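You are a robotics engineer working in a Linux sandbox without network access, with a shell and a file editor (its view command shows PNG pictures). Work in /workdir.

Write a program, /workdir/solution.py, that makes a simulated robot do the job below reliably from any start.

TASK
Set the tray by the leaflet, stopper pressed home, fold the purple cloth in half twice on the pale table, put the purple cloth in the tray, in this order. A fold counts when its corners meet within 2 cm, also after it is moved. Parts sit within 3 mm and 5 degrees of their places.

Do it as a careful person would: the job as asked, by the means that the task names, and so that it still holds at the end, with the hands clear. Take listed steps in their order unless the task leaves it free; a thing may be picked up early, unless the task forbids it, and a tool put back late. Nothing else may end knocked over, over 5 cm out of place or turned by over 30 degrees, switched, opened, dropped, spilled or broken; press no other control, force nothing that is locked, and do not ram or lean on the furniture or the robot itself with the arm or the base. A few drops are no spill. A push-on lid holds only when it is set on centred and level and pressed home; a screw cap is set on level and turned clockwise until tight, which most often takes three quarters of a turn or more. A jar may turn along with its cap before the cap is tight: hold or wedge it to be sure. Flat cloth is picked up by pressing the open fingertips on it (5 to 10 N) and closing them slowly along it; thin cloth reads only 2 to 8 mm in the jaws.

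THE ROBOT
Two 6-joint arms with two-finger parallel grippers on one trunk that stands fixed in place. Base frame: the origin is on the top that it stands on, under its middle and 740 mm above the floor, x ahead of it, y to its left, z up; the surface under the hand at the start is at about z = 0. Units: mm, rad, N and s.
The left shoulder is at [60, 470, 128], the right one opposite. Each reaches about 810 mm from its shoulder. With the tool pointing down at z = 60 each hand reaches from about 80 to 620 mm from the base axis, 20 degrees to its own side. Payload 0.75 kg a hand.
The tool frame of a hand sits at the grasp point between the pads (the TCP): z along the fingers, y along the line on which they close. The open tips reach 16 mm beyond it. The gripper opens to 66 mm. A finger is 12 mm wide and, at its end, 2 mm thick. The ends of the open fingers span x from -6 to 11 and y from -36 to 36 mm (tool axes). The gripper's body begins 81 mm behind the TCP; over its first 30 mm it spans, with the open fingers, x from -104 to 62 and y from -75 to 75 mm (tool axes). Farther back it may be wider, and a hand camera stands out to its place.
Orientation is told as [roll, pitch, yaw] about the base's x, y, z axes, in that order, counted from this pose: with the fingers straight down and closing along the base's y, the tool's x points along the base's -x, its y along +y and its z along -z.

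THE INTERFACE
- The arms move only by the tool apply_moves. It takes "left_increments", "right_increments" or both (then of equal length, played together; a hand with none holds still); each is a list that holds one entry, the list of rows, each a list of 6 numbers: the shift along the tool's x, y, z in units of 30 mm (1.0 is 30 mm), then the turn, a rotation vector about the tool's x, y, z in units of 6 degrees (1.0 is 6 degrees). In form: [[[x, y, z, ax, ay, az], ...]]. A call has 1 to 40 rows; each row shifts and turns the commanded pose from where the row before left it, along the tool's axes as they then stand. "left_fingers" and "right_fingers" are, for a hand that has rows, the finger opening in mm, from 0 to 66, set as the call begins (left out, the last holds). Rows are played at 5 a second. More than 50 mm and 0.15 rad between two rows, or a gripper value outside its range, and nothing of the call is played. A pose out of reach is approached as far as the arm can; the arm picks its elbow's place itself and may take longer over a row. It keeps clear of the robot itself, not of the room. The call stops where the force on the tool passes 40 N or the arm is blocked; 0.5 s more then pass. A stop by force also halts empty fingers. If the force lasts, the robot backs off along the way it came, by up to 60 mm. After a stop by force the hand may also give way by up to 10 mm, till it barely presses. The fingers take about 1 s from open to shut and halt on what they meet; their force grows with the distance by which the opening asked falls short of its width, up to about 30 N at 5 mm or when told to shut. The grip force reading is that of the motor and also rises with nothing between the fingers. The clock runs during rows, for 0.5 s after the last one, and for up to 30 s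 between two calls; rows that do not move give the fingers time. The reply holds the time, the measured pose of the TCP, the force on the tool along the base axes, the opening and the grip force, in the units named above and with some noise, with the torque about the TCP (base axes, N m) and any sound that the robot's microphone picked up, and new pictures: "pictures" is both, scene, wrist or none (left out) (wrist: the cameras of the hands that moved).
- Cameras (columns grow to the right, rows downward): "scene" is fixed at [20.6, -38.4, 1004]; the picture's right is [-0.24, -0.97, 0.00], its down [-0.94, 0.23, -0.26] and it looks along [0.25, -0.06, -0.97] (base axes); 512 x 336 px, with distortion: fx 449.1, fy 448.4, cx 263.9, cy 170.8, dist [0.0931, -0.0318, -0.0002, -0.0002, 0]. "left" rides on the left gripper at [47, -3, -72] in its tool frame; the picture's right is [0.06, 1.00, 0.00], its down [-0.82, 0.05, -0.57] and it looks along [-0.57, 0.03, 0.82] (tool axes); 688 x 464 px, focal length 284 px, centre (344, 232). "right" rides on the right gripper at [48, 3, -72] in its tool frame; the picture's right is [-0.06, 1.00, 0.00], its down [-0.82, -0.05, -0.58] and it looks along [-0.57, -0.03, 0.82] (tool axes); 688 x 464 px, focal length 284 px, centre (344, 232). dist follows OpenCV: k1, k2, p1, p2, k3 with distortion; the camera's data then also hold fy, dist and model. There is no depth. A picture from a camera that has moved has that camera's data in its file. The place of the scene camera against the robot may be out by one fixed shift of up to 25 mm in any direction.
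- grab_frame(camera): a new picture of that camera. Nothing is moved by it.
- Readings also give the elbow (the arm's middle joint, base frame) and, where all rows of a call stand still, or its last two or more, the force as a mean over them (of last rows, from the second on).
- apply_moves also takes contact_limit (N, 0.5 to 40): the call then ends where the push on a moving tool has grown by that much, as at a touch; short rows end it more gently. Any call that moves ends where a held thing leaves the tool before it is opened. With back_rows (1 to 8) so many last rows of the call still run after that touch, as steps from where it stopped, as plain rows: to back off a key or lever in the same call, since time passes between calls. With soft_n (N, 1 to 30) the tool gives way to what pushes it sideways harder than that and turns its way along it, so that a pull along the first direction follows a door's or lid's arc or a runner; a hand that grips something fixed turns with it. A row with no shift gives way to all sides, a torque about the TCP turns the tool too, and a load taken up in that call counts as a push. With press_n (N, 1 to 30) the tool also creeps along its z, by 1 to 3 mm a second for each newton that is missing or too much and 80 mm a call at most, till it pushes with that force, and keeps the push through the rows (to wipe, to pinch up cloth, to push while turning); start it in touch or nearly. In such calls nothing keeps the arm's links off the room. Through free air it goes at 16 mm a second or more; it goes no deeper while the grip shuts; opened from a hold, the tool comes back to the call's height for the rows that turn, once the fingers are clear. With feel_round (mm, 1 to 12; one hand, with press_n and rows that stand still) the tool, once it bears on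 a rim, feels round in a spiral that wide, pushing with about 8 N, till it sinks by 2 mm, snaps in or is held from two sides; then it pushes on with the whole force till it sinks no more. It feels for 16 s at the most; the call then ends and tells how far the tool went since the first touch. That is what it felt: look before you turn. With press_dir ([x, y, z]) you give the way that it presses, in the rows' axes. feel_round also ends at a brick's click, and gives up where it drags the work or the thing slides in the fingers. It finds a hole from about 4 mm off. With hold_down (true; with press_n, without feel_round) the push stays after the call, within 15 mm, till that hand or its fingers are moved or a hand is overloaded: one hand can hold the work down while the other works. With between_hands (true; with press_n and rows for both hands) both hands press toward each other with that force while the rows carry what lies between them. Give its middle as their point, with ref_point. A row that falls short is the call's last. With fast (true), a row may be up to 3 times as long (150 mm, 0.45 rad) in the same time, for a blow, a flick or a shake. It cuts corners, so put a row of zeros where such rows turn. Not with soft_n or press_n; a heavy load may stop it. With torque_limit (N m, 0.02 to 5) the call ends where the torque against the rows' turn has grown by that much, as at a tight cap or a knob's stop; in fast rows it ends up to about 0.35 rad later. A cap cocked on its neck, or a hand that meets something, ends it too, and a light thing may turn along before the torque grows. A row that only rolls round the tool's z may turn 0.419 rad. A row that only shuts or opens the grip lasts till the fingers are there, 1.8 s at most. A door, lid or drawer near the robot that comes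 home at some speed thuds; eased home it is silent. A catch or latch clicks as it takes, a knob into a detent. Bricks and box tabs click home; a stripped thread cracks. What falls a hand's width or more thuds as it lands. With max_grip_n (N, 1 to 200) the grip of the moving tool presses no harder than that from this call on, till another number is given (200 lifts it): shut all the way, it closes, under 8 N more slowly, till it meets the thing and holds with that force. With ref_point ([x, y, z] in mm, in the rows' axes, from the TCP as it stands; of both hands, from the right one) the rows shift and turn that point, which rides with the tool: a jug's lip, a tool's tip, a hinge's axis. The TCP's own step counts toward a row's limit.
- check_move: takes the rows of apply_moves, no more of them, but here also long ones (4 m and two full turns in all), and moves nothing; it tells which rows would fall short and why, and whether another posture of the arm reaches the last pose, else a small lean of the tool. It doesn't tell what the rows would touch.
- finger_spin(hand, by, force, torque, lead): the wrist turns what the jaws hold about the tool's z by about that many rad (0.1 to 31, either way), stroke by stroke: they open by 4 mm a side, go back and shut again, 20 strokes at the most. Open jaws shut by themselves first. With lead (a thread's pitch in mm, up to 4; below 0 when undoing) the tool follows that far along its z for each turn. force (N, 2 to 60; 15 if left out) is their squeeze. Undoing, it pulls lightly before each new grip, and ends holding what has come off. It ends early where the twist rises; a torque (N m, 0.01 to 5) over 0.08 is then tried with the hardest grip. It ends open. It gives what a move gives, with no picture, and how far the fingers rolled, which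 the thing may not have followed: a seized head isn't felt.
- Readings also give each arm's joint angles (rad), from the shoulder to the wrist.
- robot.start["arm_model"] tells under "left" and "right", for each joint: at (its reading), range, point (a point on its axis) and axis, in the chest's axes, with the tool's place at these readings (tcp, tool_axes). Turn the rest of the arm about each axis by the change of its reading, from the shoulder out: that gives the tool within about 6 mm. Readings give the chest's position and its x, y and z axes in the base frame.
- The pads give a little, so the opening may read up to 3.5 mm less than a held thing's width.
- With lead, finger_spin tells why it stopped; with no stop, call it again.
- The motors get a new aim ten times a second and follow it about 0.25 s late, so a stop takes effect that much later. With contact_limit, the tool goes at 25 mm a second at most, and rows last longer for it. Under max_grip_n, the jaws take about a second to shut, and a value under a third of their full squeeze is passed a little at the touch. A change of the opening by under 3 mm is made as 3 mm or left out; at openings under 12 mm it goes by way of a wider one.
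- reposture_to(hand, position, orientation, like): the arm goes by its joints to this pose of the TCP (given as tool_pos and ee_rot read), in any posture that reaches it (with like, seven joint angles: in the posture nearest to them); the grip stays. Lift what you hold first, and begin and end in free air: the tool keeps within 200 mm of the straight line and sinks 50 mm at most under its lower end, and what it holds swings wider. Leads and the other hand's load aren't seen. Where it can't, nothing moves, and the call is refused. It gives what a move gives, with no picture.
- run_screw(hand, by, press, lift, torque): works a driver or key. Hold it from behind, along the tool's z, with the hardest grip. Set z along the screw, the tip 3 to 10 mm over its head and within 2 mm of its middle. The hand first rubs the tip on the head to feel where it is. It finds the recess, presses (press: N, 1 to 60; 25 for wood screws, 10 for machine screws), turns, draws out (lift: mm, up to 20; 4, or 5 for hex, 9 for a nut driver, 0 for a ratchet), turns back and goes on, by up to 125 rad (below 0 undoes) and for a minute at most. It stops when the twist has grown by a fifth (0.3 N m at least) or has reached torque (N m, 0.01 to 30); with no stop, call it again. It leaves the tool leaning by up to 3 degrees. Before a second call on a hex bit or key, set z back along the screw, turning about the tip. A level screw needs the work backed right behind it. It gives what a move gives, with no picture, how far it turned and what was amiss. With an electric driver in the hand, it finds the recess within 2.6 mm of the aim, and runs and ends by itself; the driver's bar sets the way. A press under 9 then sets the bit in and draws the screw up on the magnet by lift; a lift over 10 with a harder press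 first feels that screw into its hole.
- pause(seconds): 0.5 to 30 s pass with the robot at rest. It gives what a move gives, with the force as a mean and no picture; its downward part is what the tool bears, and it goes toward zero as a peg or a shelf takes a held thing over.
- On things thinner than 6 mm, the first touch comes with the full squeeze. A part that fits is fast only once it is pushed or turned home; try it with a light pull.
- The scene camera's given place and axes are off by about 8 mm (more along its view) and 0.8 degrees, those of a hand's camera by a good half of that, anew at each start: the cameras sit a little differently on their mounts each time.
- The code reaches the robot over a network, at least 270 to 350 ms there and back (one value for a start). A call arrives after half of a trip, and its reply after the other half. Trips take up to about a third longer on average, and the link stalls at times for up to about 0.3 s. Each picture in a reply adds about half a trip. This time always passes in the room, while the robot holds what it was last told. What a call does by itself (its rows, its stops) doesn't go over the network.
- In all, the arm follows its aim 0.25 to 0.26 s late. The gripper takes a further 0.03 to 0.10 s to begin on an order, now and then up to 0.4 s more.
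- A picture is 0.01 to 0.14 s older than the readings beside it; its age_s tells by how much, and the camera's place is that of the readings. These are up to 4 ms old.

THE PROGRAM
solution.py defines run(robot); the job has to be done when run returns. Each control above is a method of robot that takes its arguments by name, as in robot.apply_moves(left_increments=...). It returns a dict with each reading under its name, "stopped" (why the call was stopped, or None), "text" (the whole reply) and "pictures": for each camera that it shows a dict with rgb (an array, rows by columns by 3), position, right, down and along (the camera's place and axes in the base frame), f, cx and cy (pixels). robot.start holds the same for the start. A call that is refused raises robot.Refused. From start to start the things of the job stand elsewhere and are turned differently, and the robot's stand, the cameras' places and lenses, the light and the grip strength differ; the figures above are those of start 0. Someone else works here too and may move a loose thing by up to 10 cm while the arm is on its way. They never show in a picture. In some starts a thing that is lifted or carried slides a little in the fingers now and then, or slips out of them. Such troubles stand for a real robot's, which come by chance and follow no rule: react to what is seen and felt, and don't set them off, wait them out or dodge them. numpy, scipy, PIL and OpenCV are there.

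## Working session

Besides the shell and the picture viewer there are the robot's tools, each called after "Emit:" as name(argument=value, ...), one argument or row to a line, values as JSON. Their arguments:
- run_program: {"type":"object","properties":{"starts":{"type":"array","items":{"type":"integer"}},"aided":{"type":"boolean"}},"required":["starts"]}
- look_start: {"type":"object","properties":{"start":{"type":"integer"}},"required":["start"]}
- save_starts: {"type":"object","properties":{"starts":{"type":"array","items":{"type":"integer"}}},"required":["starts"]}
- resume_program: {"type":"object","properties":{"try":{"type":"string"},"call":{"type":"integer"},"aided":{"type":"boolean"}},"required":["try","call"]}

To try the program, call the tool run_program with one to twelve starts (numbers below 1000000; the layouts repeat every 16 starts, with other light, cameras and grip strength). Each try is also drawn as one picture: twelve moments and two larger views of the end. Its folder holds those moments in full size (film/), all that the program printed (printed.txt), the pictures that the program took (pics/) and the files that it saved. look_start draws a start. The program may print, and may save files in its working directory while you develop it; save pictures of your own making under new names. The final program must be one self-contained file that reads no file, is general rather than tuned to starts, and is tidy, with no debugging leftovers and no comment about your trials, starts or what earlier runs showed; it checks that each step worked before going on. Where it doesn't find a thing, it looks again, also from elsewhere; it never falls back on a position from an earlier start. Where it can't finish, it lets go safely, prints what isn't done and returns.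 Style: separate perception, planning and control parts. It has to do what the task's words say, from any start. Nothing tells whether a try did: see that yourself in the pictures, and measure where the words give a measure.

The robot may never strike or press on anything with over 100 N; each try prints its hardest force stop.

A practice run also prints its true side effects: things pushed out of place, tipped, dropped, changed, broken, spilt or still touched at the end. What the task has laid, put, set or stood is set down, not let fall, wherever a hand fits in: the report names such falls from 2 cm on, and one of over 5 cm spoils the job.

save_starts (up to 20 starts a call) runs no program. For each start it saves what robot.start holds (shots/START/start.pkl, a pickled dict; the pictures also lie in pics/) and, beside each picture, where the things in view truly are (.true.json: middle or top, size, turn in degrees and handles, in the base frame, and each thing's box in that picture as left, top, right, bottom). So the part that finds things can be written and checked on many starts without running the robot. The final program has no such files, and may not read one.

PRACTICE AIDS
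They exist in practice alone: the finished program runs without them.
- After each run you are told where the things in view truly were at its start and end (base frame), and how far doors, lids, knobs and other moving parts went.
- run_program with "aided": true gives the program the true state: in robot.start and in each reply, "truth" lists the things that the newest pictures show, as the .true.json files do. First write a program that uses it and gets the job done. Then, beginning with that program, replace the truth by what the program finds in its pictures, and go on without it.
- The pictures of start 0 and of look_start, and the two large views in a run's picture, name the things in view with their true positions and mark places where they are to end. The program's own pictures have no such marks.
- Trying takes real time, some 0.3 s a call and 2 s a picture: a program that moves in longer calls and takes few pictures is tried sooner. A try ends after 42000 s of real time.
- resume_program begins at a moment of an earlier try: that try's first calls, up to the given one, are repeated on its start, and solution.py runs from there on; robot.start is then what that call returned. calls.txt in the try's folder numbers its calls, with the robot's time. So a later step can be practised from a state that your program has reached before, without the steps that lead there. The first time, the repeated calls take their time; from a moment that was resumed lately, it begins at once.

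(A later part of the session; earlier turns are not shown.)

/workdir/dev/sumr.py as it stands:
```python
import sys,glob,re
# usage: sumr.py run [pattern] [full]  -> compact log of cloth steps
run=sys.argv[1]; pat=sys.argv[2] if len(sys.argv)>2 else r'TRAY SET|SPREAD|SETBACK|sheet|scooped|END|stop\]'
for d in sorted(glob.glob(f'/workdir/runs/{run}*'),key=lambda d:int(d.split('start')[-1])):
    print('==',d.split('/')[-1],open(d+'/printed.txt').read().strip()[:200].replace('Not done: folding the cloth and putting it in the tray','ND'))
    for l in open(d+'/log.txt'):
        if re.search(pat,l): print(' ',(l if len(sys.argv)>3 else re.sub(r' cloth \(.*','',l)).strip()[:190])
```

Emit:
run_program(
  starts=[33,36,38,39,41,42,45,46],
  aided=true,
)

```text
start 33: the program ran to its end; ended at 1539 s after 568 calls; force stops 0; side effects: none; picture: runs/056_start33/film.png
truly, at the start (base frame, mm): compress tray middle [357.0, -372.0, 11.0], turned -82.0 degrees; teal flask middle [449.0, 25.0, 36.0], turned 4.0 degrees; dipping bowl middle [330.0, 74.0, 21.0], turned -16.0 degrees; cork stopper middle [321.0, 239.0, 21.0], turned -88.0 degrees; purple cloth middle [376.0, -6.0, 21.0], its own corners [[395.0, 30.0, 1.0], [414.0, -93.0, 1.0], [374.0, 37.0, 5.0], [337.0, 88.0, 49.0]], 23% lying open; pale table top [335.0, -60.0, 0.0], turned -90.0 degrees; tray top [351.0, -327.0, 8.0], turned -82.0 degrees; small board middle [311.0, 238.0, 10.0], turned -88.0 degrees; leaflet middle [615.0, -41.0, 133.0], turned -91.0 degrees; yellow t-shirt middle [323.0, 445.0, 35.0], its own corners (two of the hem, then the upper outer ends) [[262.0, 443.0, 2.0], [320.0, 448.0, 1.0], [357.0, 352.0, 1.0], [280.0, 516.0, 1.0]], the middle of its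 top edge [407.0, 431.0, 2.0], 19% lying open
truly, at the end (base frame, mm): compress tray middle [358.0, -372.0, 11.0], turned -82.0 degrees; teal flask middle [423.0, -466.0, 44.0], turned -90.0 degrees; dipping bowl middle [326.0, -479.0, 29.0], turned -75.0 degrees; cork stopper middle [423.0, -466.0, 81.0], turned 164.0 degrees; purple cloth middle [271.0, 145.0, 13.0], its own corners [[237.0, 339.0, 2.0], [209.0, 106.0, 1.0], [316.0, -42.0, 1.0], [242.0, 125.0, 1.0]], 41% lying open; pale table top [335.0, -60.0, 0.0], turned -90.0 degrees; tray top [352.0, -327.0, 8.0], turned -82.0 degrees; yellow t-shirt middle [323.0, 445.0, 35.0], its own corners (two of the hem, then the upper outer ends) [[262.0, 443.0, 2.0], [320.0, 448.0, 1.0], [357.0, 352.0, 1.0], [280.0, 516.0, 1.0]], the middle of its top edge [407.0, 431.0, 2.0], 19% lying open; small board middle [311.0, 238.0, 10.0], turned -88.0 degrees
Not done: folding the cloth and putting it in the tray (the cloth is not folded twice and in the tray).

start 36: the program ran to its end; ended at 1669 s after 613 calls; force stops 0; side effects: none; picture: runs/056_start36/film.png
truly, at the start (base frame, mm): compress tray middle [292.0, -400.0, 11.0], turned -82.0 degrees; teal flask middle [297.0, 60.0, 36.0], turned -55.0 degrees; dipping bowl middle [127.0, 196.0, 26.0], turned 51.0 degrees; cork stopper middle [263.0, 190.0, 21.0], turned -94.0 degrees; purple cloth middle [261.0, -40.0, 18.0], its own corners [[288.0, 1.0, 1.0], [295.0, -132.0, 1.0], [258.0, 7.0, 9.0], [216.0, 64.0, 1.0]], 24% lying open; pale table top [285.0, -110.0, 0.0], turned -90.0 degrees; tray top [285.0, -355.0, 8.0], turned -82.0 degrees; small board middle [253.0, 191.0, 10.0], turned -94.0 degrees; leaflet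 middle [573.0, -126.0, 133.0], turned -93.0 degrees; yellow t-shirt middle [274.0, 395.0, 35.0], its own corners (two of the hem, then the upper outer ends) [[213.0, 393.0, 2.0], [270.0, 398.0, 1.0], [307.0, 302.0, 1.0], [230.0, 466.0, 1.0]], the middle of its top edge [357.0, 381.0, 2.0], 19% lying open
truly, at the end (base frame, mm): compress tray middle [293.0, -400.0, 11.0], turned -82.0 degrees; teal flask middle [359.0, -494.0, 44.0], turned -133.0 degrees; dipping bowl middle [263.0, -508.0, 29.0], turned 142.0 degrees; cork stopper middle [359.0, -494.0, 81.0], turned 154.0 degrees; purple cloth middle [260.0, -81.0, 2.0], its own corners [[125.0, 67.0, 4.0], [326.0, 64.0, 6.0], [328.0, -226.0, 8.0], [137.0, -212.0, 1.0]], 86% lying open; pale table top [285.0, -110.0, 0.0], turned -90.0 degrees; tray top [286.0, -356.0, 8.0], turned -82.0 degrees; yellow t-shirt middle [274.0, 395.0, 35.0], its own corners (two of the hem, then the upper outer ends) [[213.0, 393.0, 2.0], [270.0, 398.0, 1.0], [307.0, 302.0, 1.0], [230.0, 466.0, 1.0]], the middle of its top edge [357.0, 381.0, 2.0], 19% lying open; small board middle [253.0, 191.0, 10.0], turned -94.0 degrees; leaflet middle [573.0, -126.0, 133.0], turned -93.0 degrees
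Not done: folding the cloth and putting it in the tray (the cloth is not folded twice and in the tray).

start 38: the program ran to its end; ended at 3053 s after 746 calls; force stops 0; side effects: none; picture: runs/056_start38/film.png
truly, at the start (base frame, mm): compress tray middle [289.0, -338.0, 11.0], turned -94.0 degrees; teal flask middle [332.0, 104.0, 36.0], turned 133.0 degrees; dipping bowl middle [149.0, 269.0, 25.0], turned 61.0 degrees; cork stopper middle [290.0, 248.0, 21.0], turned -93.0 degrees; purple cloth middle [324.0, -19.0, 17.0], its own corners [[377.0, -7.0, 3.0], [376.0, -104.0, 1.0], [297.0, 26.0, 27.0], [298.0, 79.0, 4.0]], 25% lying open; pale table top [285.0, -60.0, 0.0], turned -90.0 degrees; tray top [293.0, -294.0, 8.0], turned -94.0 degrees; small board middle [280.0, 248.0, 10.0], turned -93.0 degrees; leaflet middle [578.0, -62.0, 133.0], turned -89.0 degrees; yellow t-shirt middle [273.0, 445.0, 35.0], its own corners (two of the hem, then the upper outer ends) [[212.0, 443.0, 2.0], [270.0, 448.0, 1.0], [307.0, 352.0, 1.0], [230.0, 516.0, 1.0]], the middle of its top edge [357.0, 431.0, 2.0], 19% lying open
truly, at the end (base frame, mm): compress tray middle [290.0, -339.0, 11.0], turned -94.0 degrees; teal flask middle [335.0, -444.0, 44.0], turned 88.0 degrees; dipping bowl middle [150.0, -40.0, 21.0], turned 2.0 degrees; cork stopper middle [335.0, -444.0, 81.0], turned 163.0 degrees; purple cloth middle [329.0, 55.0, 23.0], its own corners [[341.0, 36.0, 1.0], [283.0, -39.0, 1.0], [346.0, 134.0, 1.0], [361.0, 68.0, 3.0]], 19% lying open; pale table top [285.0, -60.0, 0.0], turned -90.0 degrees; tray top [293.0, -294.0, 8.0], turned -94.0 degrees; yellow t-shirt middle [273.0, 445.0, 35.0], its own corners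 (two of the hem, then the upper outer ends) [[212.0, 443.0, 2.0], [270.0, 448.0, 1.0], [307.0, 352.0, 1.0], [230.0, 516.0, 1.0]], the middle of its top edge [357.0, 431.0, 2.0], 19% lying open; small board middle [279.0, 249.0, 10.0], turned -93.0 degrees
Not done: setting the tray and folding the cloth and putting it in the tray (the bowl is not in its place).

start 39: the program ran to its end; ended at 1673 s after 611 calls; force stops 0; side effects: none; picture: runs/056_start39/film.png
truly, at the start (base frame, mm): compress tray middle [285.0, -337.0, 11.0], turned -76.0 degrees; teal flask middle [334.0, 143.0, 36.0], turned 156.0 degrees; dipping bowl middle [170.0, 300.0, 29.0], turned 126.0 degrees; cork stopper middle [282.0, 287.0, 21.0], turned -84.0 degrees; purple cloth middle [329.0, 91.0, 20.0], its own corners [[357.0, 130.0, 1.0], [363.0, 2.0, 1.0], [303.0, 122.0, 20.0], [353.0, 172.0, 35.0]], 28% lying open; pale table top [285.0, -10.0, 0.0], turned -90.0 degrees; tray top [274.0, -293.0, 8.0], turned -76.0 degrees; small board middle [272.0, 286.0, 10.0], turned -84.0 degrees; leaflet middle [574.0, -13.0, 133.0], turned -91.0 degrees; yellow t-shirt middle [273.0, 495.0, 35.0], its own corners (two of the hem, then the upper outer ends) [[212.0, 493.0, 2.0], [270.0, 498.0, 1.0], [307.0, 402.0, 1.0], [230.0, 566.0, 1.0]], the middle of its top edge [357.0, 481.0, 2.0], 19% lying open
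truly, at the end (base frame, mm): compress tray middle [284.0, -336.0, 11.0], turned -77.0 degrees; teal flask middle [359.0, -423.0, 44.0], turned 67.0 degrees; dipping bowl middle [264.0, -446.0, 29.0], turned 39.0 degrees; cork stopper middle [359.0, -423.0, 81.0], turned 148.0 degrees; purple cloth middle [272.0, -292.0, 12.0], its own corners [[192.0, -240.0, 16.0], [203.0, -237.0, 21.0], [190.0, -235.0, 9.0], [191.0, -241.0, 9.0]], 26% lying open; pale table top [285.0, -10.0, 0.0], turned -90.0 degrees; tray top [273.0, -293.0, 8.0], turned -77.0 degrees; yellow t-shirt middle [273.0, 495.0, 35.0], its own corners (two of the hem, then the upper outer ends) [[212.0, 493.0, 2.0], [270.0, 498.0, 1.0], [307.0, 402.0, 1.0], [230.0, 566.0, 1.0]], the middle of its top edge [357.0, 481.0, 2.0], 19% lying open; small board middle [272.0, 286.0, 10.0], turned -84.0 degrees

start 41: the program ran to its end; ended at 2037 s after 798 calls; force stops 0; side effects: none; picture: runs/056_start41/film.png
truly, at the start (base frame, mm): compress tray middle [312.0, -330.0, 11.0], turned -82.0 degrees; teal flask middle [440.0, 89.0, 36.0], turned -48.0 degrees; dipping bowl middle [367.0, 196.0, 21.0], turned 93.0 degrees; cork stopper middle [360.0, 309.0, 21.0], turned -90.0 degrees; purple cloth middle [333.0, 76.0, 19.0], its own corners [[352.0, 116.0, 1.0], [363.0, -17.0, 1.0], [349.0, 108.0, 25.0], [283.0, 172.0, 2.0]], 22% lying open; pale table top [335.0, -10.0, 0.0], turned -90.0 degrees; tray top [306.0, -286.0, 8.0], turned -82.0 degrees; small board middle [350.0, 309.0, 10.0], turned -90.0 degrees; leaflet middle [617.0, -13.0, 133.0], turned -93.0 degrees; yellow t-shirt middle [323.0, 495.0, 35.0], its own corners (two of the hem, then the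 upper outer ends) [[262.0, 493.0, 2.0], [320.0, 498.0, 1.0], [357.0, 402.0, 1.0], [280.0, 566.0, 1.0]], the middle of its top edge [407.0, 481.0, 2.0], 19% lying open
truly, at the end (base frame, mm): compress tray middle [313.0, -330.0, 11.0], turned -82.0 degrees; teal flask middle [379.0, -423.0, 44.0], turned -167.0 degrees; dipping bowl middle [283.0, -437.0, 29.0], turned -14.0 degrees; cork stopper middle [379.0, -423.0, 81.0], turned 1.0 degrees; purple cloth middle [279.0, -3.0, 2.0], its own corners [[140.0, 145.0, 7.0], [148.0, -139.0, 12.0], [346.0, -151.0, 4.0], [351.0, 137.0, 21.0]], 84% lying open; pale table top [335.0, -10.0, 0.0], turned -90.0 degrees; tray top [306.0, -285.0, 8.0], turned -82.0 degrees; yellow t-shirt middle [323.0, 495.0, 35.0], its own corners (two of the hem, then the upper outer ends) [[262.0, 493.0, 2.0], [320.0, 498.0, 1.0], [357.0, 402.0, 1.0], [280.0, 566.0, 1.0]], the middle of its top edge [407.0, 481.0, 2.0], 19% lying open; small board middle [350.0, 309.0, 10.0], turned -90.0 degrees
Not done: folding the cloth and putting it in the tray (the cloth is not folded twice and in the tray).

start 42: the program ran to its end; ended at 656 s after 231 calls; force stops 0; side effects: none; picture: runs/056_start42/film.png
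truly, at the start (base frame, mm): compress tray middle [357.0, -367.0, 11.0], turned -71.0 degrees; teal flask middle [387.0, 315.0, 44.0], turned -94.0 degrees; dipping bowl middle [319.0, 86.0, 21.0], turned -27.0 degrees; cork stopper middle [326.0, 250.0, 21.0], turned -77.0 degrees; purple cloth middle [381.0, -8.0, 21.0], its own corners [[395.0, 35.0, 3.0], [408.0, -83.0, 1.0], [328.0, 22.0, 43.0], [338.0, 103.0, 44.0]], 21% lying open; pale table top [335.0, -60.0, 0.0], turned -90.0 degrees; tray top [343.0, -324.0, 8.0], turned -71.0 degrees; small board middle [317.0, 247.0, 10.0], turned -77.0 degrees; leaflet middle [625.0, -62.0, 133.0], turned -92.0 degrees; yellow t-shirt middle [324.0, 445.0, 35.0], its own corners (two of the hem, then the upper outer ends) [[263.0, 443.0, 2.0], [320.0, 448.0, 1.0], [357.0, 352.0, 1.0], [280.0, 516.0, 1.0]], the middle of its top edge [407.0, 431.0, 2.0], 19% lying open
truly, at the end (base frame, mm): compress tray middle [359.0, -367.0, 11.0], turned -71.0 degrees; teal flask middle [442.0, -447.0, 44.0], turned 161.0 degrees; dipping bowl middle [350.0, -478.0, 29.0], turned -87.0 degrees; cork stopper middle [442.0, -447.0, 81.0], turned -156.0 degrees; purple cloth middle [233.0, -263.0, 32.0], its own corners [[262.0, -169.0, 12.0], [296.0, -226.0, 12.0], [164.0, -299.0, 3.0], [212.0, -219.0, 2.0]], 19% lying open; pale table top [335.0, -60.0, 0.0], turned -90.0 degrees; tray top [344.0, -324.0, 8.0], turned -71.0 degrees; yellow t-shirt middle [324.0, 445.0, 35.0], its own corners (two of the hem, then the upper outer ends) [[263.0, 443.0, 2.0], [320.0, 448.0, 1.0], [357.0, 352.0, 1.0], [280.0, 516.0, 1.0]], the middle of its top edge [407.0, 431.0, 2.0], 19% lying open; small board middle [315.0, 248.0,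 10.0], turned -77.0 degrees
Not done: folding the cloth and putting it in the tray (the cloth is not folded twice and in the tray).

start 45: the program ran to its end; ended at 1201 s after 450 calls; force stops 0; side effects: none; picture: runs/056_start45/film.png
truly, at the start (base frame, mm): compress tray middle [343.0, -385.0, 11.0], turned -85.0 degrees; teal flask middle [389.0, -100.0, 36.0], turned -127.0 degrees; dipping bowl middle [417.0, 54.0, 21.0], turned -152.0 degrees; cork stopper middle [354.0, 245.0, 21.0], turned -88.0 degrees; purple cloth middle [362.0, -15.0, 20.0], its own corners [[383.0, 25.0, 1.0], [371.0, -79.0, 1.0], [313.0, 38.0, 23.0], [337.0, 105.0, 1.0]], 24% lying open; pale table top [335.0, -60.0, 0.0], turned -90.0 degrees; tray top [339.0, -340.0, 8.0], turned -85.0 degrees; leaflet middle [620.0, -60.0, 133.0], turned -90.0 degrees; small board middle [344.0, 244.0, 10.0], turned -88.0 degrees
truly, at the end (base frame, mm): compress tray middle [343.0, -385.0, 11.0], turned -85.0 degrees; teal flask middle [403.0, -482.0, 44.0], turned 122.0 degrees; dipping bowl middle [306.0, -490.0, 29.0], turned 173.0 degrees; cork stopper middle [403.0, -482.0, 81.0], turned 171.0 degrees; purple cloth middle [252.0, 184.0, 13.0], its own corners [[234.0, 61.0, 1.0], [212.0, 259.0, 27.0], [234.0, 275.0, 11.0], [285.0, 101.0, 1.0]], 39% lying open; pale table top [335.0, -60.0, 0.0], turned -90.0 degrees; tray top [339.0, -340.0, 8.0], turned -85.0 degrees; yellow t-shirt middle [323.0, 445.0, 35.0], its own corners (two of the hem, then the upper outer ends) [[262.0, 443.0, 2.0], [320.0, 448.0, 1.0], [357.0, 352.0, 1.0], [280.0, 516.0, 1.0]], the middle of its top edge [407.0, 431.0, 2.0], 19% lying open; small board middle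 [342.0, 243.0, 10.0], turned -88.0 degrees
Not done: folding the cloth and putting it in the tray (the cloth is not folded twice and in the tray).

start 46: the program ran to its end; ended at 4102 s after 907 calls; force stops 0; side effects: none; picture: runs/056_start46/film.png
truly, at the start (base frame, mm): compress tray middle [312.0, -353.0, 11.0], turned -91.0 degrees; teal flask middle [415.0, 35.0, 36.0], turned -99.0 degrees; dipping bowl middle [291.0, 94.0, 21.0], turned -151.0 degrees; cork stopper middle [315.0, 234.0, 21.0], turned -88.0 degrees; purple cloth middle [311.0, -47.0, 20.0], its own corners [[336.0, -8.0, 2.0], [360.0, -130.0, 1.0], [275.0, -9.0, 20.0], [278.0, 51.0, 1.0]], 25% lying open; pale table top [285.0, -60.0, 0.0], turned -90.0 degrees; tray top [313.0, -308.0, 8.0], turned -91.0 degrees; leaflet middle [558.0, -69.0, 133.0], turned -93.0 degrees; small board middle [305.0, 233.0, 10.0], turned -88.0 degrees
truly, at the end (base frame, mm): compress tray middle [312.0, -353.0, 11.0], turned -91.0 degrees; teal flask middle [361.0, -456.0, 44.0], turned -144.0 degrees; dipping bowl middle [291.0, 94.0, 21.0], turned -151.0 degrees; cork stopper middle [135.0, 137.0, 11.0], turned 162.0 degrees; purple cloth middle [256.0, -65.0, 23.0], its own corners [[274.0, -44.0, 1.0], [194.0, -85.0, 1.0], [207.0, -11.0, 29.0], [222.0, -59.0, 1.0]], 18% lying open; pale table top [285.0, -60.0, 0.0], turned -90.0 degrees; tray top [313.0, -308.0, 8.0], turned -91.0 degrees; small board middle [304.0, 234.0, 10.0], turned -88.0 degrees
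Not done: setting the tray and folding the cloth and putting it in the tray (the stopper is not in its place).
```

```bash
cd /workdir; python3 dev/sumr.py 056 'TRAY SET|SPREAD|SETBACK|sheet|opened|line|pair|END|stop\]|stroked|scooped' | awk '{k=$0; sub(/^ *[0-9]+ t=[0-9]+ /,"",k); if (k==p) {n++} else {if (n) print "   (x" n ")"; n=0; print}; p=k}' | sed 's/ t=[0-9]*//' | cut -c1-130
```

```text
== 056_start33 ND (the cloth is not folded twice and in the tray).
  172 TRAY SET [275 -5.0]
  182 opened [284 -123] [150 276] -27.4 0.245 [41 79 102 109] 66.4 69.8 91.1
  182 SPREAD 0 right [245 -37] True 16
  195 line right 246
  225 line left 308
  240 line right 299
  254 line left 339
  267 pair 250
  284 opened [279 -6.8] [248 284] 0.43 0.618 [17.9 10.8 0.4 5.1] 9.77 6.5 2.27
  294 stroked
  297 opened [250 25.1] [248 288] -0.859 0.771 [16.7 2.9 1.9 4.4] 4.66 1.91 1.72
  316 opened [297 -3.8] [220 290] 0.573 0.894 [1.2 1.5 17.4 -1.0] 2.17 3.06 3.31
  327 stroked
  330 opened [268 -38] [218 292] -0.573 0.803 [1.4 8.2 11.9 0.3] 3.67 6.21 2.2
  349 opened [317 -6.5] [178 288] -0.716 0.785 [5.3 6.3 -4.4 4.0] 4.75 5.22 4.05
  349 SPREAD 1 left [238 141] True 11
  358   [stop] stopped in row 4 (left hand): the held thing left the tool; the commanded pose is now the measured one ()
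  372 line left 310
  386 line right 376
  400 pair 264
  417 opened [310 -0.3] [201 290] -0.859 0.845 [4.9 7.6 1.7 2.3] 2.57 4.78 2.02
  436 opened [316 -9.2] [184 290] -4 0.714 [-2.2 4.5 -1.8 10.5] 3.73 3.88 5.64
  436 SPREAD 2 right [213 -148] True 12
  447 line right 337
  461 pair 231
  465 line left 338
  478 pair 215
  482 line right 355
  494 line left 358
  509 line right 347
  523 line left 363
  537 line right 367
  553 line left 359
  564 SETBACK no two corners of the cloth can be found
  568 END (folding the cloth and putting it in the tray) TRUE pairs 38 183 max 389
== 056_start36 ND (the cloth is not folded twice and in the tray).
  192 TRAY SET [275 -50]
  202 opened [288 -82] [118 318] 35.3 0.399 [0.5 40 117 127] 25.7 73.7 116
  202 SPREAD 0 right [299 -133] True 15
  212 line right 225
  226 line left 281
  239 line right 340
  254   [stop] stopped in row 4 (left hand): the held thing left the tool; the commanded pose is now the measured one ()
  277 pair 209
  281 line left 289
  295 line right 335
  318 pair 273
  333 opened [283 -31] [206 287] -10 0.568 [4.1 6.5 -0.6 2.2] 2.99 2.63 2.95
  352 opened [283 -52] [247 292] -0.286 0.918 [0.8 2.8 -0.8 3.3] 2.4 2.27 2.23
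  369 sheet 1 [272 -82] [8.0 0.5] 5.43 0.917 [3.7 4.2 2.5 1.1] [3.2 2.1 2.6 2.0] TRUE pairs 3 4 max 298
  398 sheet 2 [246 -43] [20.5 3.5] 1.28 0.517 [4.7 29.6 20.0 7.0] [8.1 19.6 16.6 2.6] TRUE pairs 26 43 max 78
  398 opened [247 -80] [165 222] 0.3 0.467 [4.0 29.7 63 79] 6.82 39.2 74.3
  398 SPREAD 1 left [329 25.0] True 12
  408 line left 292
  422 line right 383
  433 pair 274
  450 opened [280 -48] [249 288] -0.716 0.912 [2.1 1.4 1.0 1.2] 3.51 2.34 1.52
  469 opened [282 -51] [250 293] -1.15 0.914 [-0.4 2.3 1.2 4.2] 2.79 2.55 2.53
  489 sheet 1 [269 -83] [9.0 2.0] 5.57 0.971 [4.0 2.8 2.1 2.3] [2.0 1.7 1.4 1.9] TRUE pairs 1 4 max 297
  518 sheet 2 [244 -43] [14.0 5.5] -1 0.619 [8.2 22.2 14.9 5.6] [5.3 10.9 2.4 4.9] TRUE pairs 6 7 max 49
  518 opened [244 0.5] [159 236] 0.416 0.502 [94 86 13.5 4.3] 88.5 54.1 3.26
  518 SPREAD 2 right [313 -116] True 12
  530 line right 184
  544 line left 343
  557 pair 273
  576 opened [305 -54] [233 289] 2.56 0.824 [6.0 3.3 -0.4 2.8] 4.27 2.28 4.55
  597 opened [282 -50] [249 292] 0.286 0.937 [0.9 2.9 15.9 -1.1] 2.36 2.21 2.2
  606 stroked
  609 opened [252 -82] [251 294] -0.143 0.938 [2.0 4.6 13.7 -0.5] 1.48 2.66 2.15
  610 SETBACK the right hand cannot reach [ 174. -327.  106.]
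  613 END (folding the cloth and putting it in the tray) TRUE pairs 192 201 max 356
== 056_start38 Not done: setting the tray and folding the cloth and putting it in the tray (the bowl is not in its place).
  167 SETBACK the bowl cannot be taken
   (x9)
  746 END (setting the tray folding the cloth and putting it in the tray) TRUE pairs 38 68 max 184
== 056_start39 
  195 TRAY SET [275 30]
  205 opened [337 8.6] [149 290] 4.04 0.262 [139 142 53 77] 134 98.3 65.8
  205 SPREAD 0 right [261 4.7] True 14
  216 line right 314
  232 line left 287
  248 line right 318
  264 pair 234
  268 line left 352
  285 line right 269
  308 line left 262
  321 line right 338
  333 pair 236
  337 line left 352
  353 pair 223
  353 SETBACK no two corners of the cloth can be found
  372 opened [307 -33] [132 270] 18.3 0.336 [52 44 104 108] 37.7 63.5 110
  372 SPREAD 1 right [364 -44] True 12
  384 line right 258
  399 line left 250
  402 SETBACK the right hand cannot pinch at [299. 130.]
  412 opened [259 235] [145 292] -6.72 0.365 [81 22.0 17.0 20.2] 44.1 8.05 15
  412 SPREAD 2 left [325 174] True 13
  422 line left 245
  435 line right 326
  450 pair 261
  469 opened [291 24.2] [239 287] 2.71 0.779 [1.2 3.2 15.1 3.9] 3.88 4.52 2.12
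  480 stroked
  483 opened [262 -6.0] [241 292] 1.86 0.873 [-2.4 5.6 13.0 5.4] 1.79 2.59 2.95
  504 opened [283 26.6] [248 292] 1 0.925 [0.1 2.8 5.8 3.1] 1.87 3.23 2.39
  525 opened [286 18.6] [238 292] 3.42 0.834 [1.4 1.3 7.3 3.9] 2.81 2.82 2.84
  545 sheet 1 [275 52] [7.5 -3.0] -0.859 0.929 [1.7 2.1 6.3 4.6] [2.2 2.4 2.4 2.3] TRUE pairs 8 15 max 295
  574 sheet 2 [252 24.9] [6.0 2.5] -2.99 0.955 [4.1 3.7 3.7 5.1] [2.0 3.2 2.3 2.1] TRUE pairs 10 11 max 20
  594 scooped 2.4 TRUE pairs 9 10 max 19
  596 over TRUE pairs 9 10 max 19
  598 over TRUE pairs 8 11 max 19
  600 over TRUE pairs 6 7 max 18
  607 sheet 2 [285 -287] [2.0 3.5] 11.9 0.955 [2.6 2.2 2.1 1.8] [2.4 2.2 2.6 2.1] TRUE pairs 6 7 max 18
  611 END () TRUE pairs 6 7 max 18
== 056_start41 ND (the cloth is not folded twice and in the tray).
  160   [stop] None (right hand out of reach, approached as far as the arm can: row 17 (row 17: the arm would meet the robot's bod
  160 SETBACK a move was cut short: out of reach
  297 TRAY SET [275 25.0]
  307 opened [340 44] [135 261] 8.14 0.397 [66 2.5 92 87] 35.4 56.9 81.2
  307 SPREAD 0 right [352 -20.7] True 14
  321 line right 382
  337 pair 264
  356 opened [274 27.1] [240 288] -0.716 0.749 [2.4 -1.1 1.5 2.2] 2.43 3.18 2.24
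  377 opened [280 24.2] [248 294] -0.286 0.915 [-0.4 0.5 1.2 4.8] 2.81 2.45 2.57
  399 sheet 1 [270 56] [6.0 3.5] -3.85 0.964 [2.7 1.9 2.7 2.3] [2.2 1.6 1.7 2.6] TRUE pairs 2 4 max 300
  430 sheet 2 [248 19.0] [6.5 17.0] -5.14 0.738 [5.5 3.3 16.3 14.7] [1.7 2.9 9.5 6.4] TRUE pairs 8 11 max 45
  430 opened [252 61] [152 246] -4.28 0.514 [87 82 16.6 13.9] 84.2 45.7 7.06
  430 SPREAD 1 left [188 107] True 11
  439   [stop] stopped in row 4 (left hand): the held thing left the tool; the commanded pose is now the measured one ()
  451 line left 300
  468 line right 403
  485 line left 369
  503 line right 363
  520 line left 362
  538 line right 351
  555 line left 370
  570 line right 329
  582 SETBACK no two corners of the cloth can be found
  594 opened [244 -166] [92 302] 5.59 0.158 [-0.3 15.4 26.0 52] 10.4 21 24.2
  594 SPREAD 2 right [196 -31] True 9
  607 line right 276
  624 line left 339
  639 line right 348
  654 pair 256
  673 opened [320 -2.5] [217 289] 6.15 0.795 [0.0 17.4 -1.2 12.4] 3.08 3.22 4.64
  686 stroked
  689 opened [289 24.4] [220 292] 6.72 0.902 [1.0 15.4 2.8 3.7] 1.61 3.34 2.88
  711 opened [286 22.5] [239 292] 1.15 0.733 [1.6 2.9 22.1 3.0] 1.99 11 3.86
  724 stroked
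  727 opened [261 -9.7] [237 294] 0.43 0.805 [1.5 1.7 13.9 3.1] 1.68 4.14 2
  747 opened [304 3.1] [241 294] 8.14 0.838 [0.3 10.0 0.8 6.3] 1.29 2.73 3.06
  757 stroked
  760 opened [270 32] [246 294] 8.71 0.885 [-0.4 8.2 1.1 7.3] 1.81 3.57 2.58
  782 opened [285 27.0] [247 292] 0.286 0.87 [6.4 -1.4 14.4 -0.3] 2.3 5.72 1.99
  793 stroked
  796 opened [258 -5.7] [248 294] 0 0.928 [5.4 0.0 9.8 -0.7] 1.5 3.25 2
  798 END (folding the cloth and putting it in the tray) TRUE pairs 199 212 max 361
== 056_start42 ND (the cloth is not folded twice and in the tray).
  183 TRAY SET [275 -10.0]
  193 opened [455 -122] [125 290] 16.4 0.31 [58 47 136 156] 44.1 92.2 146
  193 SPREAD 0 right [396 -144] True 12
  205 line right 158
  208 SETBACK the left hand cannot pinch at [ 281. -202.]
  218 opened [245 -234] [108 220] -21.6 0.361 [49 65 21.7 14.9] 53 45 17.4
  218 SETBACK the cloth lies where the fingers cannot take it
  229 opened [219 -302] [108 286] -21.2 0.366 [17.8 42 118 100] 27.6 81.7 111
  229 SETBACK the cloth lies where the fingers cannot take it
  231 END (folding the cloth and putting it in the tray) TRUE pairs 66 71 max 163
== 056_start45 ND (the cloth is not folded twice and in the tray).
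  22   [stop] stopped in row 5 (right hand): the held thing left the tool; the commanded pose is now the measured one ()
  22 SETBACK a move was cut short: stopped in row 5 (right hand): the held thing left the tool; the commanded pose is now the meas
  167 TRAY SET [275 0.0]
  177 opened [328 22.8] [119 244] 40.3 0.473 [70 86 16.4 3.8] 81.4 49.8 7.9
  177 SPREAD 0 left [342 99] True 15
  195   [stop] stopped in row 4 (left hand): the held thing left the tool; the commanded pose is now the measured one ()
  211 SETBACK the cloth cannot be pinched up
  222 opened [358 44] [134 257] 18.9 0.549 [104 111 12.2 18.1] 109 72.6 3.25
  222 SPREAD 1 left [424 82] True 12
  233 line left 354
  245 pair 275
  263 opened [278 -7.2] [234 287] 4.57 0.742 [-0.6 5.4 -0.0 4.0] 2.21 3.94 3.26
  282 opened [282 11.8] [239 293] -2.71 0.731 [6.5 2.2 2.0 1.0] 2.56 3.19 2.77
  300 sheet 1 [275 18.4] [4.5 -2.5] -0.573 0.85 [-1.1 2.1 4.4 3.9] [2.3 3.8 3.5 1.8] TRUE pairs 2 7 max 297
  327 sheet 2 [257 -5.3] [4.5 1.5] 1.86 0.963 [2.6 4.1 3.2 5.7] [1.8 1.8 2.0 2.4] TRUE pairs 4 6 max 14
  347 scooped 1.8 TRUE pairs 8 9 max 35
  352 sheet 2 [245 -8.2] [6.5 2.5] 3.57 0.782 [8.8 3.2 3.0 6.5] [3.2 3.1 5.8 6.7] TRUE pairs 8 9 max 35
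  373 scooped 2.5 TRUE pairs 8 8 max 41
  375 over TRUE pairs 8 9 max 43
  377 over TRUE pairs 8 8 max 44
  379 over TRUE pairs 2 8 max 48
  386 sheet 2 [340 -403] [3.0 3.5] 5 0.641 [1.7 3.3 9.9 2.0] [1.7 11.3 9.4 11.5] TRUE pairs 2 9 max 50
  386 SETBACK the cloth does not lie well in the tray
  396 opened [342 -447] [160 234] 6 0.467 [1.6 8.9 -0.0 -0.0] 2.48 7.48 0
  396 SPREAD 2 right [270 -336] True 8
  406 line right 406
  420 line left 361
  432 line right 258
  446 line left 281
  449 SETBACK the right hand cannot pinch at [335.  83.]
  450 END (folding the cloth and putting it in the tray) TRUE pairs 32 65 max 214
== 056_start46 Not done: setting the tray and folding the cloth and putting it in the tray (the stopper is not in its place).
  111 SETBACK the stopper cannot be taken
   (x2)
  815 SETBACK the stopper cannot be found
  907 END (setting the tray folding the cloth and putting it in the tray) TRUE pairs 38 54 max 90
```

```bash
cd /workdir && awk '$1>=118 && $1<=215' runs/056_start38/log.txt | sed 's/ t=[0-9]*//' | cut -c1-150 | head -50; echo; awk '$1>=9 && $1<=160' runs/056_start46/log.txt | sed 's/ t=[0-9]*//' | cut -c1-150 | grep -v "found flask\|found bowl"| head -50
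```

```text
122 check bowl [151 -42 23.3] tilt 0 sup 0.69 | err [0.6 -1.9 2.3] 0 [-89 395 -5.7]
122 plan bowl (right -0.553 57.5 False 1.31 [0.0 0.0 -1.0] [240 -437 29.0] 0)
126 seen right bowl [153 -41 20.9] tilt 0 sup 0.27 | err [2.7 -0.7 -0.1] 0 last 0.275
136 found bowl [152 -42 21.2] tilt 0 sup 0.62 | err [2.1 -1.5 0.2] 0
136 plan bowl (right -0.56 57.5 False 1.31 [-0.0 -0.0 -1.0] [241 -436 29.0] 0)
140 seen right bowl [153 -41 20.8] tilt 0 sup 0.27 | err [2.8 -0.8 -0.2] 0 last 0.286
150 found bowl [265 39 27.2] tilt 86 sup 0.22 | err [115 79 6.2] 0
167 found bowl [31 18.0 28.4] tilt 79 sup 0.37 | err [-119 58 7.4] 0
167 plan bowl None
167 SETBACK the bowl cannot be taken
178 found bowl [272 55 27.8] tilt 80 sup 0.16 | err [122 95 6.8] 0
195 found bowl [34 17.2 31] tilt 86 sup 0.37 | err [-116 57 9.9] 0
195 plan bowl None
195 SETBACK the bowl cannot be taken
206 found bowl [271 55 29.3] tilt 79 sup 0.21 | err [121 95 8.3] 0

9 cal True Leaflet(foot=np.float64(460.0), slant=np.float64(0.050000000000000266)) 268 [0.8 3.0]
9 found stopper [310 232 21.2] tilt 1 sup 0.70 | err [-4.7 -1.5 0.2] 0
9 plan flask (right -1.05 36 False 1.05 [0.1 0.2 -1.0] [357 -454 44] 0)
11 seen right flask [412 37 35] tilt 0 sup 0.74 | err [-3.2 2.5 -0.6] 0 last 0.745
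18 gripped [-0.5 0.6 3.0] 34.4 33.4
19 held [0.5 -0.1 1.7] [-0.4 -0.0 0.1] 0.712
22 seat small ring [357 -454 14.5] tilt 0 sup 0.74 [0.4 0.2 1.5]
23 held [0.3 0.1 -0.1] [0.0 0.0 -0.0] 0.698
32 lowered [-0.3 0.3 -3.9] [-13.1 -1.1 35] 34.6
38 check flask [356 -453 44] tilt 0 sup 0.77 | err [-4.6 2.9 0.3] 0 [-0.5 0.7 -1.2]
38 plan stopper (left -0.438 25 False -0.785 [0.0 -0.0 -1.0] [130 40 11.0] 0)
42 seen left stopper [310 232 21.0] tilt 0 sup 0.70 | err [-4.9 -1.8 -0.0] 0 last 0.665
51 gripped [-1.4 -0.3 -1.3] 23 33
52 held [0.1 0.5 -1.3] [0.0 -0.0 0.0] 0.505
54 held [-0.6 0.2 1.5] [-0.4 0.0 0.0] 0.669
56 lowered [0.2 -0.7 0.1] [0.3 -1.1 9.9] 23
62 check stopper [130 39 10.9] tilt 0 sup 0.68 | err [-5.5 -2.5 -0.1] 0 [-226 493 -70]
62 plan stopper (right -0.618 25 False 1.05 [0.0 0.0 -1.0] [356 -453 81] 0)
66 seen right stopper [133 45 10.9] tilt 0 sup 0.71 | err [-3.1 3.0 -0.1] 0 last 0.688
75 gripped [0.4 -0.7 0.3] 0 25.8
75 take failed [0.4 -0.7 0.3] 0
81 check stopper [128 47 1.9] tilt 13 sup 0.13 | err [-7.5 -90 -9.1] 180 [-229 500 -79]
91 found stopper [123 122 11.7] tilt 89 sup 0.39 | err [-11.8 -14.7 0.7] 180
108 found stopper [133 130 7.9] tilt 6 sup 0.40 | err [-1.7 -7.3 -3.1] 180
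108 plan stopper (right -1.55 25 False 0.785 [0.2 0.2 -1.0] [357 -454 81] 0)
111 seen right stopper [132 141 8.9] tilt 177 sup 0.65 | err [-3.3 3.9 -2.1] 180 last 0.673
111 plan stopper None
111 SETBACK the stopper cannot be taken
122 found stopper [130 137 10.6] tilt 97 sup 0.47 | err [-4.6 -0.5 -0.4] 180
139 found stopper [133 124 13.4] tilt 55 sup 0.39 | err [-1.6 -12.6 2.4] 180
139 plan stopper (left -1.99 25 False -1.38 [0.1 -0.3 -1.0] [130 40 11.0] 0)
143 seen left stopper [130 134 9.9] tilt 178 sup 0.63 | err [-4.8 -2.9 -1.1] 180 last 0.658
143 plan stopper None
143 SETBACK the stopper cannot be taken
154 found stopper [197 214 18.9] tilt 103 sup 0.38 | err [62 77 7.9] 180
```

```bash
cd /workdir && cat src/40_planning.py
```

```text
# =============================================================================
# Planning: free space, routes, grasps and placements
# =============================================================================

SIDE = {"left": 1, "right": -1}
OTHER = {"left": "right", "right": "left"}


def box_points(xs, ys, zs, step=25.0):
    return lattice(*[np.linspace(a, b, int(np.ceil((b - a) / step)) + 1) for a, b in (xs, ys, zs)])


HAND_BODY = np.concatenate([box_points((-30, 30), (-75, 75), (-108, -81), 30),
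                            box_points((-104, -30), (-23, 23), (-160, -100), 30),
                            box_points((35, 64), (-22, 22), (-110, -68), 30),
                            box_points((-35, 35), (-35, 35), (-230, -120), 70)])
FINGER = np.array([(x, y, z) for z, xs, thick in ((16, (-3, 9), 2), (6, (-4, 12), 8),
                                                  (-6, (-7, 15), 14), (-19, (-13, 16), 21),
                                                  (-32, (-19, 18), 29), (-55, (-30, 30), 29))
                   for x in xs for y in (0, thick)], float)


def finger_points(opening):
    finger = FINGER + (0, opening / 2, 0)
    return np.concatenate([finger, finger * (1, -1, 1)])


def hand_points(opening):
    return np.concatenate([finger_points(opening), HAND_BODY])


def tips_at(point, axes):
    """The tool pose that puts the finger tips at a point."""
    return Pose(np.asarray(point, float) - axes @ TIPS, axes)


def backed_off(pose, by):
    return pose.shifted(-by * pose.R[:, 2])


@dataclass
class Room:
    """What is known to be on the table."""
    leaflet: Leaflet
    tray: Slab = None
    board: Slab = None
    shirt: Heap = None
    cloth: Heap = None
    parts: dict = field(default_factory=dict)

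    def clearance(self, points, but=(), board=True):
        """The distance of points from everything that a hand must not push, except the table."""
        pole = np.hypot(points[..., 0], points[..., 1]) - np.where(points[..., 2] < 110, 48, 28)
        things = [self.leaflet, self.tray, board and self.board, self.shirt]
        things += [part for shape, part in self.parts.items() if shape not in but]
        return np.min([pole] + [thing.distance(points) for thing in things if thing], axis=0)

    @property
    def compartment(self):
        """The tray's large compartment, which is for the cloth."""
        return Slab((198, 198, TRAY_FLOOR), self.tray.point(-45, 0), self.tray.yaw)

    def may_hold(self, points):
        """Whether a part can be at these points."""
        return ((self.leaflet.distance(points) > 5) & (np.hypot(*points.T[:2]) > 58)
                & (self.shirt.distance(points) > -1))

    def level(self, xy):
        """The height of the surface that a part at xy rests on."""
        return max(BOARD_TOP * (self.board.aside(xy) < 0), TRAY_FLOOR * (self.tray.aside(xy) < 0))

    def free_spots(self, xs, ys, but=(), cloth=True):
        """Places on the table with their distance from the nearest thing."""
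        spots = lattice(np.arange(*xs, 20.0), np.arange(*ys, 20.0))
        room = self.clearance(at_level(spots, 8), but)
        if cloth and self.cloth:
            room = np.minimum(room, self.cloth.distance(at_level(spots, 8)))
        return spots, room


def pose_merit(room, arm, pose, opening, but, approach=60):
    """Rates a hand's pose and the straight way into it: 0 is ideal, None is not possible."""
    margin = min(arm.margin(pose), arm.margin(backed_off(pose, approach)))
    if margin < 0.09:
        return None
    fingers, body = pose.apply(finger_points(opening)), pose.apply(HAND_BODY)
    gap = min(room.clearance(fingers, but).min() + 4, fingers[:, 2].min() + 6,
              room.clearance(body, but).min() - 4, body[:, 2].min() - 4)
    if gap < 7:
        return None
    lean, twist = angle_between(pose.R[:, 2], -UP), abs(wrap(pose.yaw - arm.bearing(pose.p)))
    return min(gap - 22, 0) / 15 + 3 * min(margin - 0.25, 0) - lean - lean ** 2 / 2 - 0.08 * twist


@dataclass
class Grasp:
    pose: Pose
    width: float
    merit: float
    in_cloth: bool

    @property
    def opening(self):
        return min(self.width + 20, FULL_OPEN)


def holds_on(part):
    """Where a part may be held: height on its axis, reach of the tips beyond that, and a penalty.

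    A stopper that stands free on its plug tips over unless the pads cover all of its cap.
    """
    if part.shape is STOPPER and part.tilt > 2.4:
        return [(14, 3.5, 0.0)]
    if part.shape is STOPPER:
        return [(16.5, 8.5 if part.tilt < 0.3 and part.foot[2] < 5 else 3.5, 0.0)]
    return {FLASK: [(33, 8, 0.0), (66, 5, 1.0)], BOWL: [(37, 10, 0.0), (34, 2, 1.0)]}[part.shape]


def grasps(room, arm, part):
    """The ways in which an arm can take a part across its axis, the best first."""
    if abs(part.axis[2]) > 0.7:
        closings = unit(np.cross(at_level(along(np.radians(np.arange(0, 360, 15))), 0), part.axis))
        leans = (0, -0.2, 0.2, -0.4, 0.4, 0.6) if part.axis[2] > 0 else (-0.85, -0.78, 0.78, 0.85)
        upright = part.axis * np.sign(part.axis[2])
    else:
        closings = unit(np.cross(UP, part.axis)) * [[1], [-1]]
        leans, upright = np.arange(-0.9, 0.91, 0.15), UP
    found = []
    for (height, depth, penalty), y, lean in itertools.product(holds_on(part), closings, leans):
        z = turn(lean * y) @ -upright
        pose = tips_at(part.point(height) + depth * z, np.c_[np.cross(y, z), y, z])
        grasp = Grasp(pose, 2 * float(part.shape.radius_at(height)), 0.0, False)
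        merit = pose_merit(room, arm, pose, grasp.opening, [part.shape])
        if merit is not None:
            gap = room.cloth.distance(pose.apply(finger_points(grasp.opening))).min()
            nearness = ramp(gap, 15, 0) * (1 + max(65 - pose.p[2], 0) / 12)
            grasp.merit, grasp.in_cloth = merit - penalty - nearness, gap < 4
            found.append(grasp)
    return sorted(found, key=lambda grasp: -grasp.merit)


def holding_pose(held, target, axes):
    """The tool pose nearest to `axes` that brings a held part (in tool axes) to a target."""
    axes = swing(axes @ held.axis, target.axis) @ axes
    return Pose(target.foot - axes @ held.foot, axes)


def placement(room, arm, held, target, opening):
    """The best tool pose for setting a held part down at a target, and its merit."""
    best, best_merit, but = None, -np.inf, [held.shape, SEATS[held.shape]]
    first = holding_pose(held, target, TOOL_DOWN).R
    for spin in np.radians(np.arange(0, 360, 15)):
        pose = holding_pose(held, target, turn(spin * target.axis) @ first)
        merit = pose_merit(room, arm, pose, opening, but) if abs(pose.R[2, 1]) < 0.3 else None
        if merit is not None and merit > best_merit and arm.margin(pose.shifted(90 * UP)) > 0.06:
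            best, best_merit = pose, merit
    return best, best_merit


def relay_spots(room, arms, shape):
    """A few free places on the table that both arms reach, the best first."""
    spots, gaps = room.free_spots((130, 460), (-140, 101), [shape])
    far = np.max([np.linalg.norm(spots - arm.chain.shoulder[:2], axis=1) for arm in arms.values()], 0)
    chosen = []
    for k in np.argsort(0.7 * np.maximum(far - 520, 0) - np.minimum(gaps, 105)):
        if gaps[k] > shape.radius + 15 and all(dist(spots[k], other) > 55 for other in chosen):
            chosen.append(spots[k])
    return chosen[:3]


@dataclass
class Move:
    hand: str
    grasp: Grasp
    target: Part
    merit: float


def best_move(room, arms, part, targets, hands=HANDS, steepest=np.pi):
    """The best way to take a part and set it down at one of the targets, or None."""
    choices = [(hand, grasp) for hand in hands for grasp in grasps(room, arms[hand], part)
               if angle_between(grasp.pose.R[:, 2], -part.axis) < steepest]
    choices.sort(key=lambda choice: -choice[1].merit)
    best = None
    for (hand, grasp), target in itertools.product(choices[:110], targets):
        if best and grasp.merit < best.merit + 0.3:
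            break
        pose, merit = placement(room, arms[hand], part.moved(grasp.pose.inverse()), target,
                                grasp.opening)
        if pose and (not best or grasp.merit + merit > best.merit + 0.15):
            best = Move(hand, grasp, target, grasp.merit + merit)
    return best


def plan_move(room, arms, part, home):
    """The next move that brings a part nearer to its home, or None.

    Only the right arm reaches the tray. A part that it cannot take from above is first stood up
    between the arms; failing that, it is laid there in a way that lets it be stood up.
    """
    spots = relay_spots(room, arms, part.shape)
    standing = [Part.resting(part.shape, spot, 0) for spot in spots]
    direct = best_move(room, arms, part, [home], ["right"], 0.45)
    relay = best_move(room, arms, part, standing)
    if direct and (not relay or direct.grasp.merit > relay.grasp.merit - 1.0):
        return direct
    if relay:
        return relay
    lying = [Part.resting(part.shape, spot, 0, at(along(angle), 0))
             for spot in spots[:2] for angle in np.radians([-130, -90, -50, 50, 90, 130])]
    sequels = [best_move(room, arms, target, standing[:1]) for target in lying]
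    order = sorted((-sequel.merit, k) for k, sequel in enumerate(sequels) if sequel)
    return next(filter(None, (best_move(room, arms, part, [lying[k]]) for _, k in order)), None)


def between(arm, a, b, share):
    """A pose on the straight line from a to b, and the angle between the two.

    The hand turns the way round that its wrist allows.
    """
    roll = 0.0
    qa, qb = arm.joints_for(a), arm.joints_for(b)
    if qa is not None and qb is not None:
        roll = (qb - qa)[5] * arm.chain.signs[5] - (qb - qa)[0] * arm.chain.signs[0]
    tilt = turn_vector(b.R @ turn(-roll * UP) @ a.R.T)
    pose = Pose(a.p + share * (b.p - a.p), turn(share * tilt) @ a.R @ turn(share * roll * UP))
    return pose, abs(roll) + np.linalg.norm(tilt)


def raised(arm, pose, level):
    """The pose lifted to a level, and drawn toward the shoulder if the arm is too short for that."""
    inward = -at(along(arm.bearing(pose.p)), 0)
    lifted = [pose.shifted(max(level - pose.p[2], 0) * UP + pull * inward) for pull in range(0, 120, 15)]
    return next((pose for pose in lifted if arm.margin(pose) > 0.05), pose)


def sweep(arm, a, b):
    """Poses from a to b that lie on a straight line in the joint angles."""
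    qa, qb = arm.joints_for(a) + arm.offsets, arm.joints_for(b) + arm.offsets
    count = int(max(dist(a.p, b.p) / 32, np.abs(qb - qa).sum() / 0.2, between(arm, a, b, 1)[1] / 0.11))
    return [arm.chain.forward(q) for q in np.linspace(qa, qb, count + 2)[1:]]


def route(room, arm, goal, points, but=()):
    """A path up, across and down to a goal: the lowest that keeps points of the tool clear."""
    if arm.margin(goal) < 0.02:
        raise Setback(f"the {arm.name} hand cannot reach {np.round(goal.p)}")
    start, best, best_gap = arm.pose, None, -np.inf
    for level in (0, 60, 90, 120, 150, 180, 210):
        above = raised(arm, start, level)
        across = [above] + sweep(arm, above, raised(arm, goal, level))
        swept = np.array([pose.apply(points) for pose in across])
        soft = room.cloth.distance(swept) if room.cloth else swept[..., 2] - 45
        gap = min(room.clearance(swept, but).min(), swept[..., 2].min(), soft.min())
        if gap > best_gap + 1:
            best, best_gap = across, gap
        if gap > 15:
            break
    return best[dist(best[0].p, start.p) < 1:] + [goal] * (dist(best[-1].p, goal.p) > 1)
```

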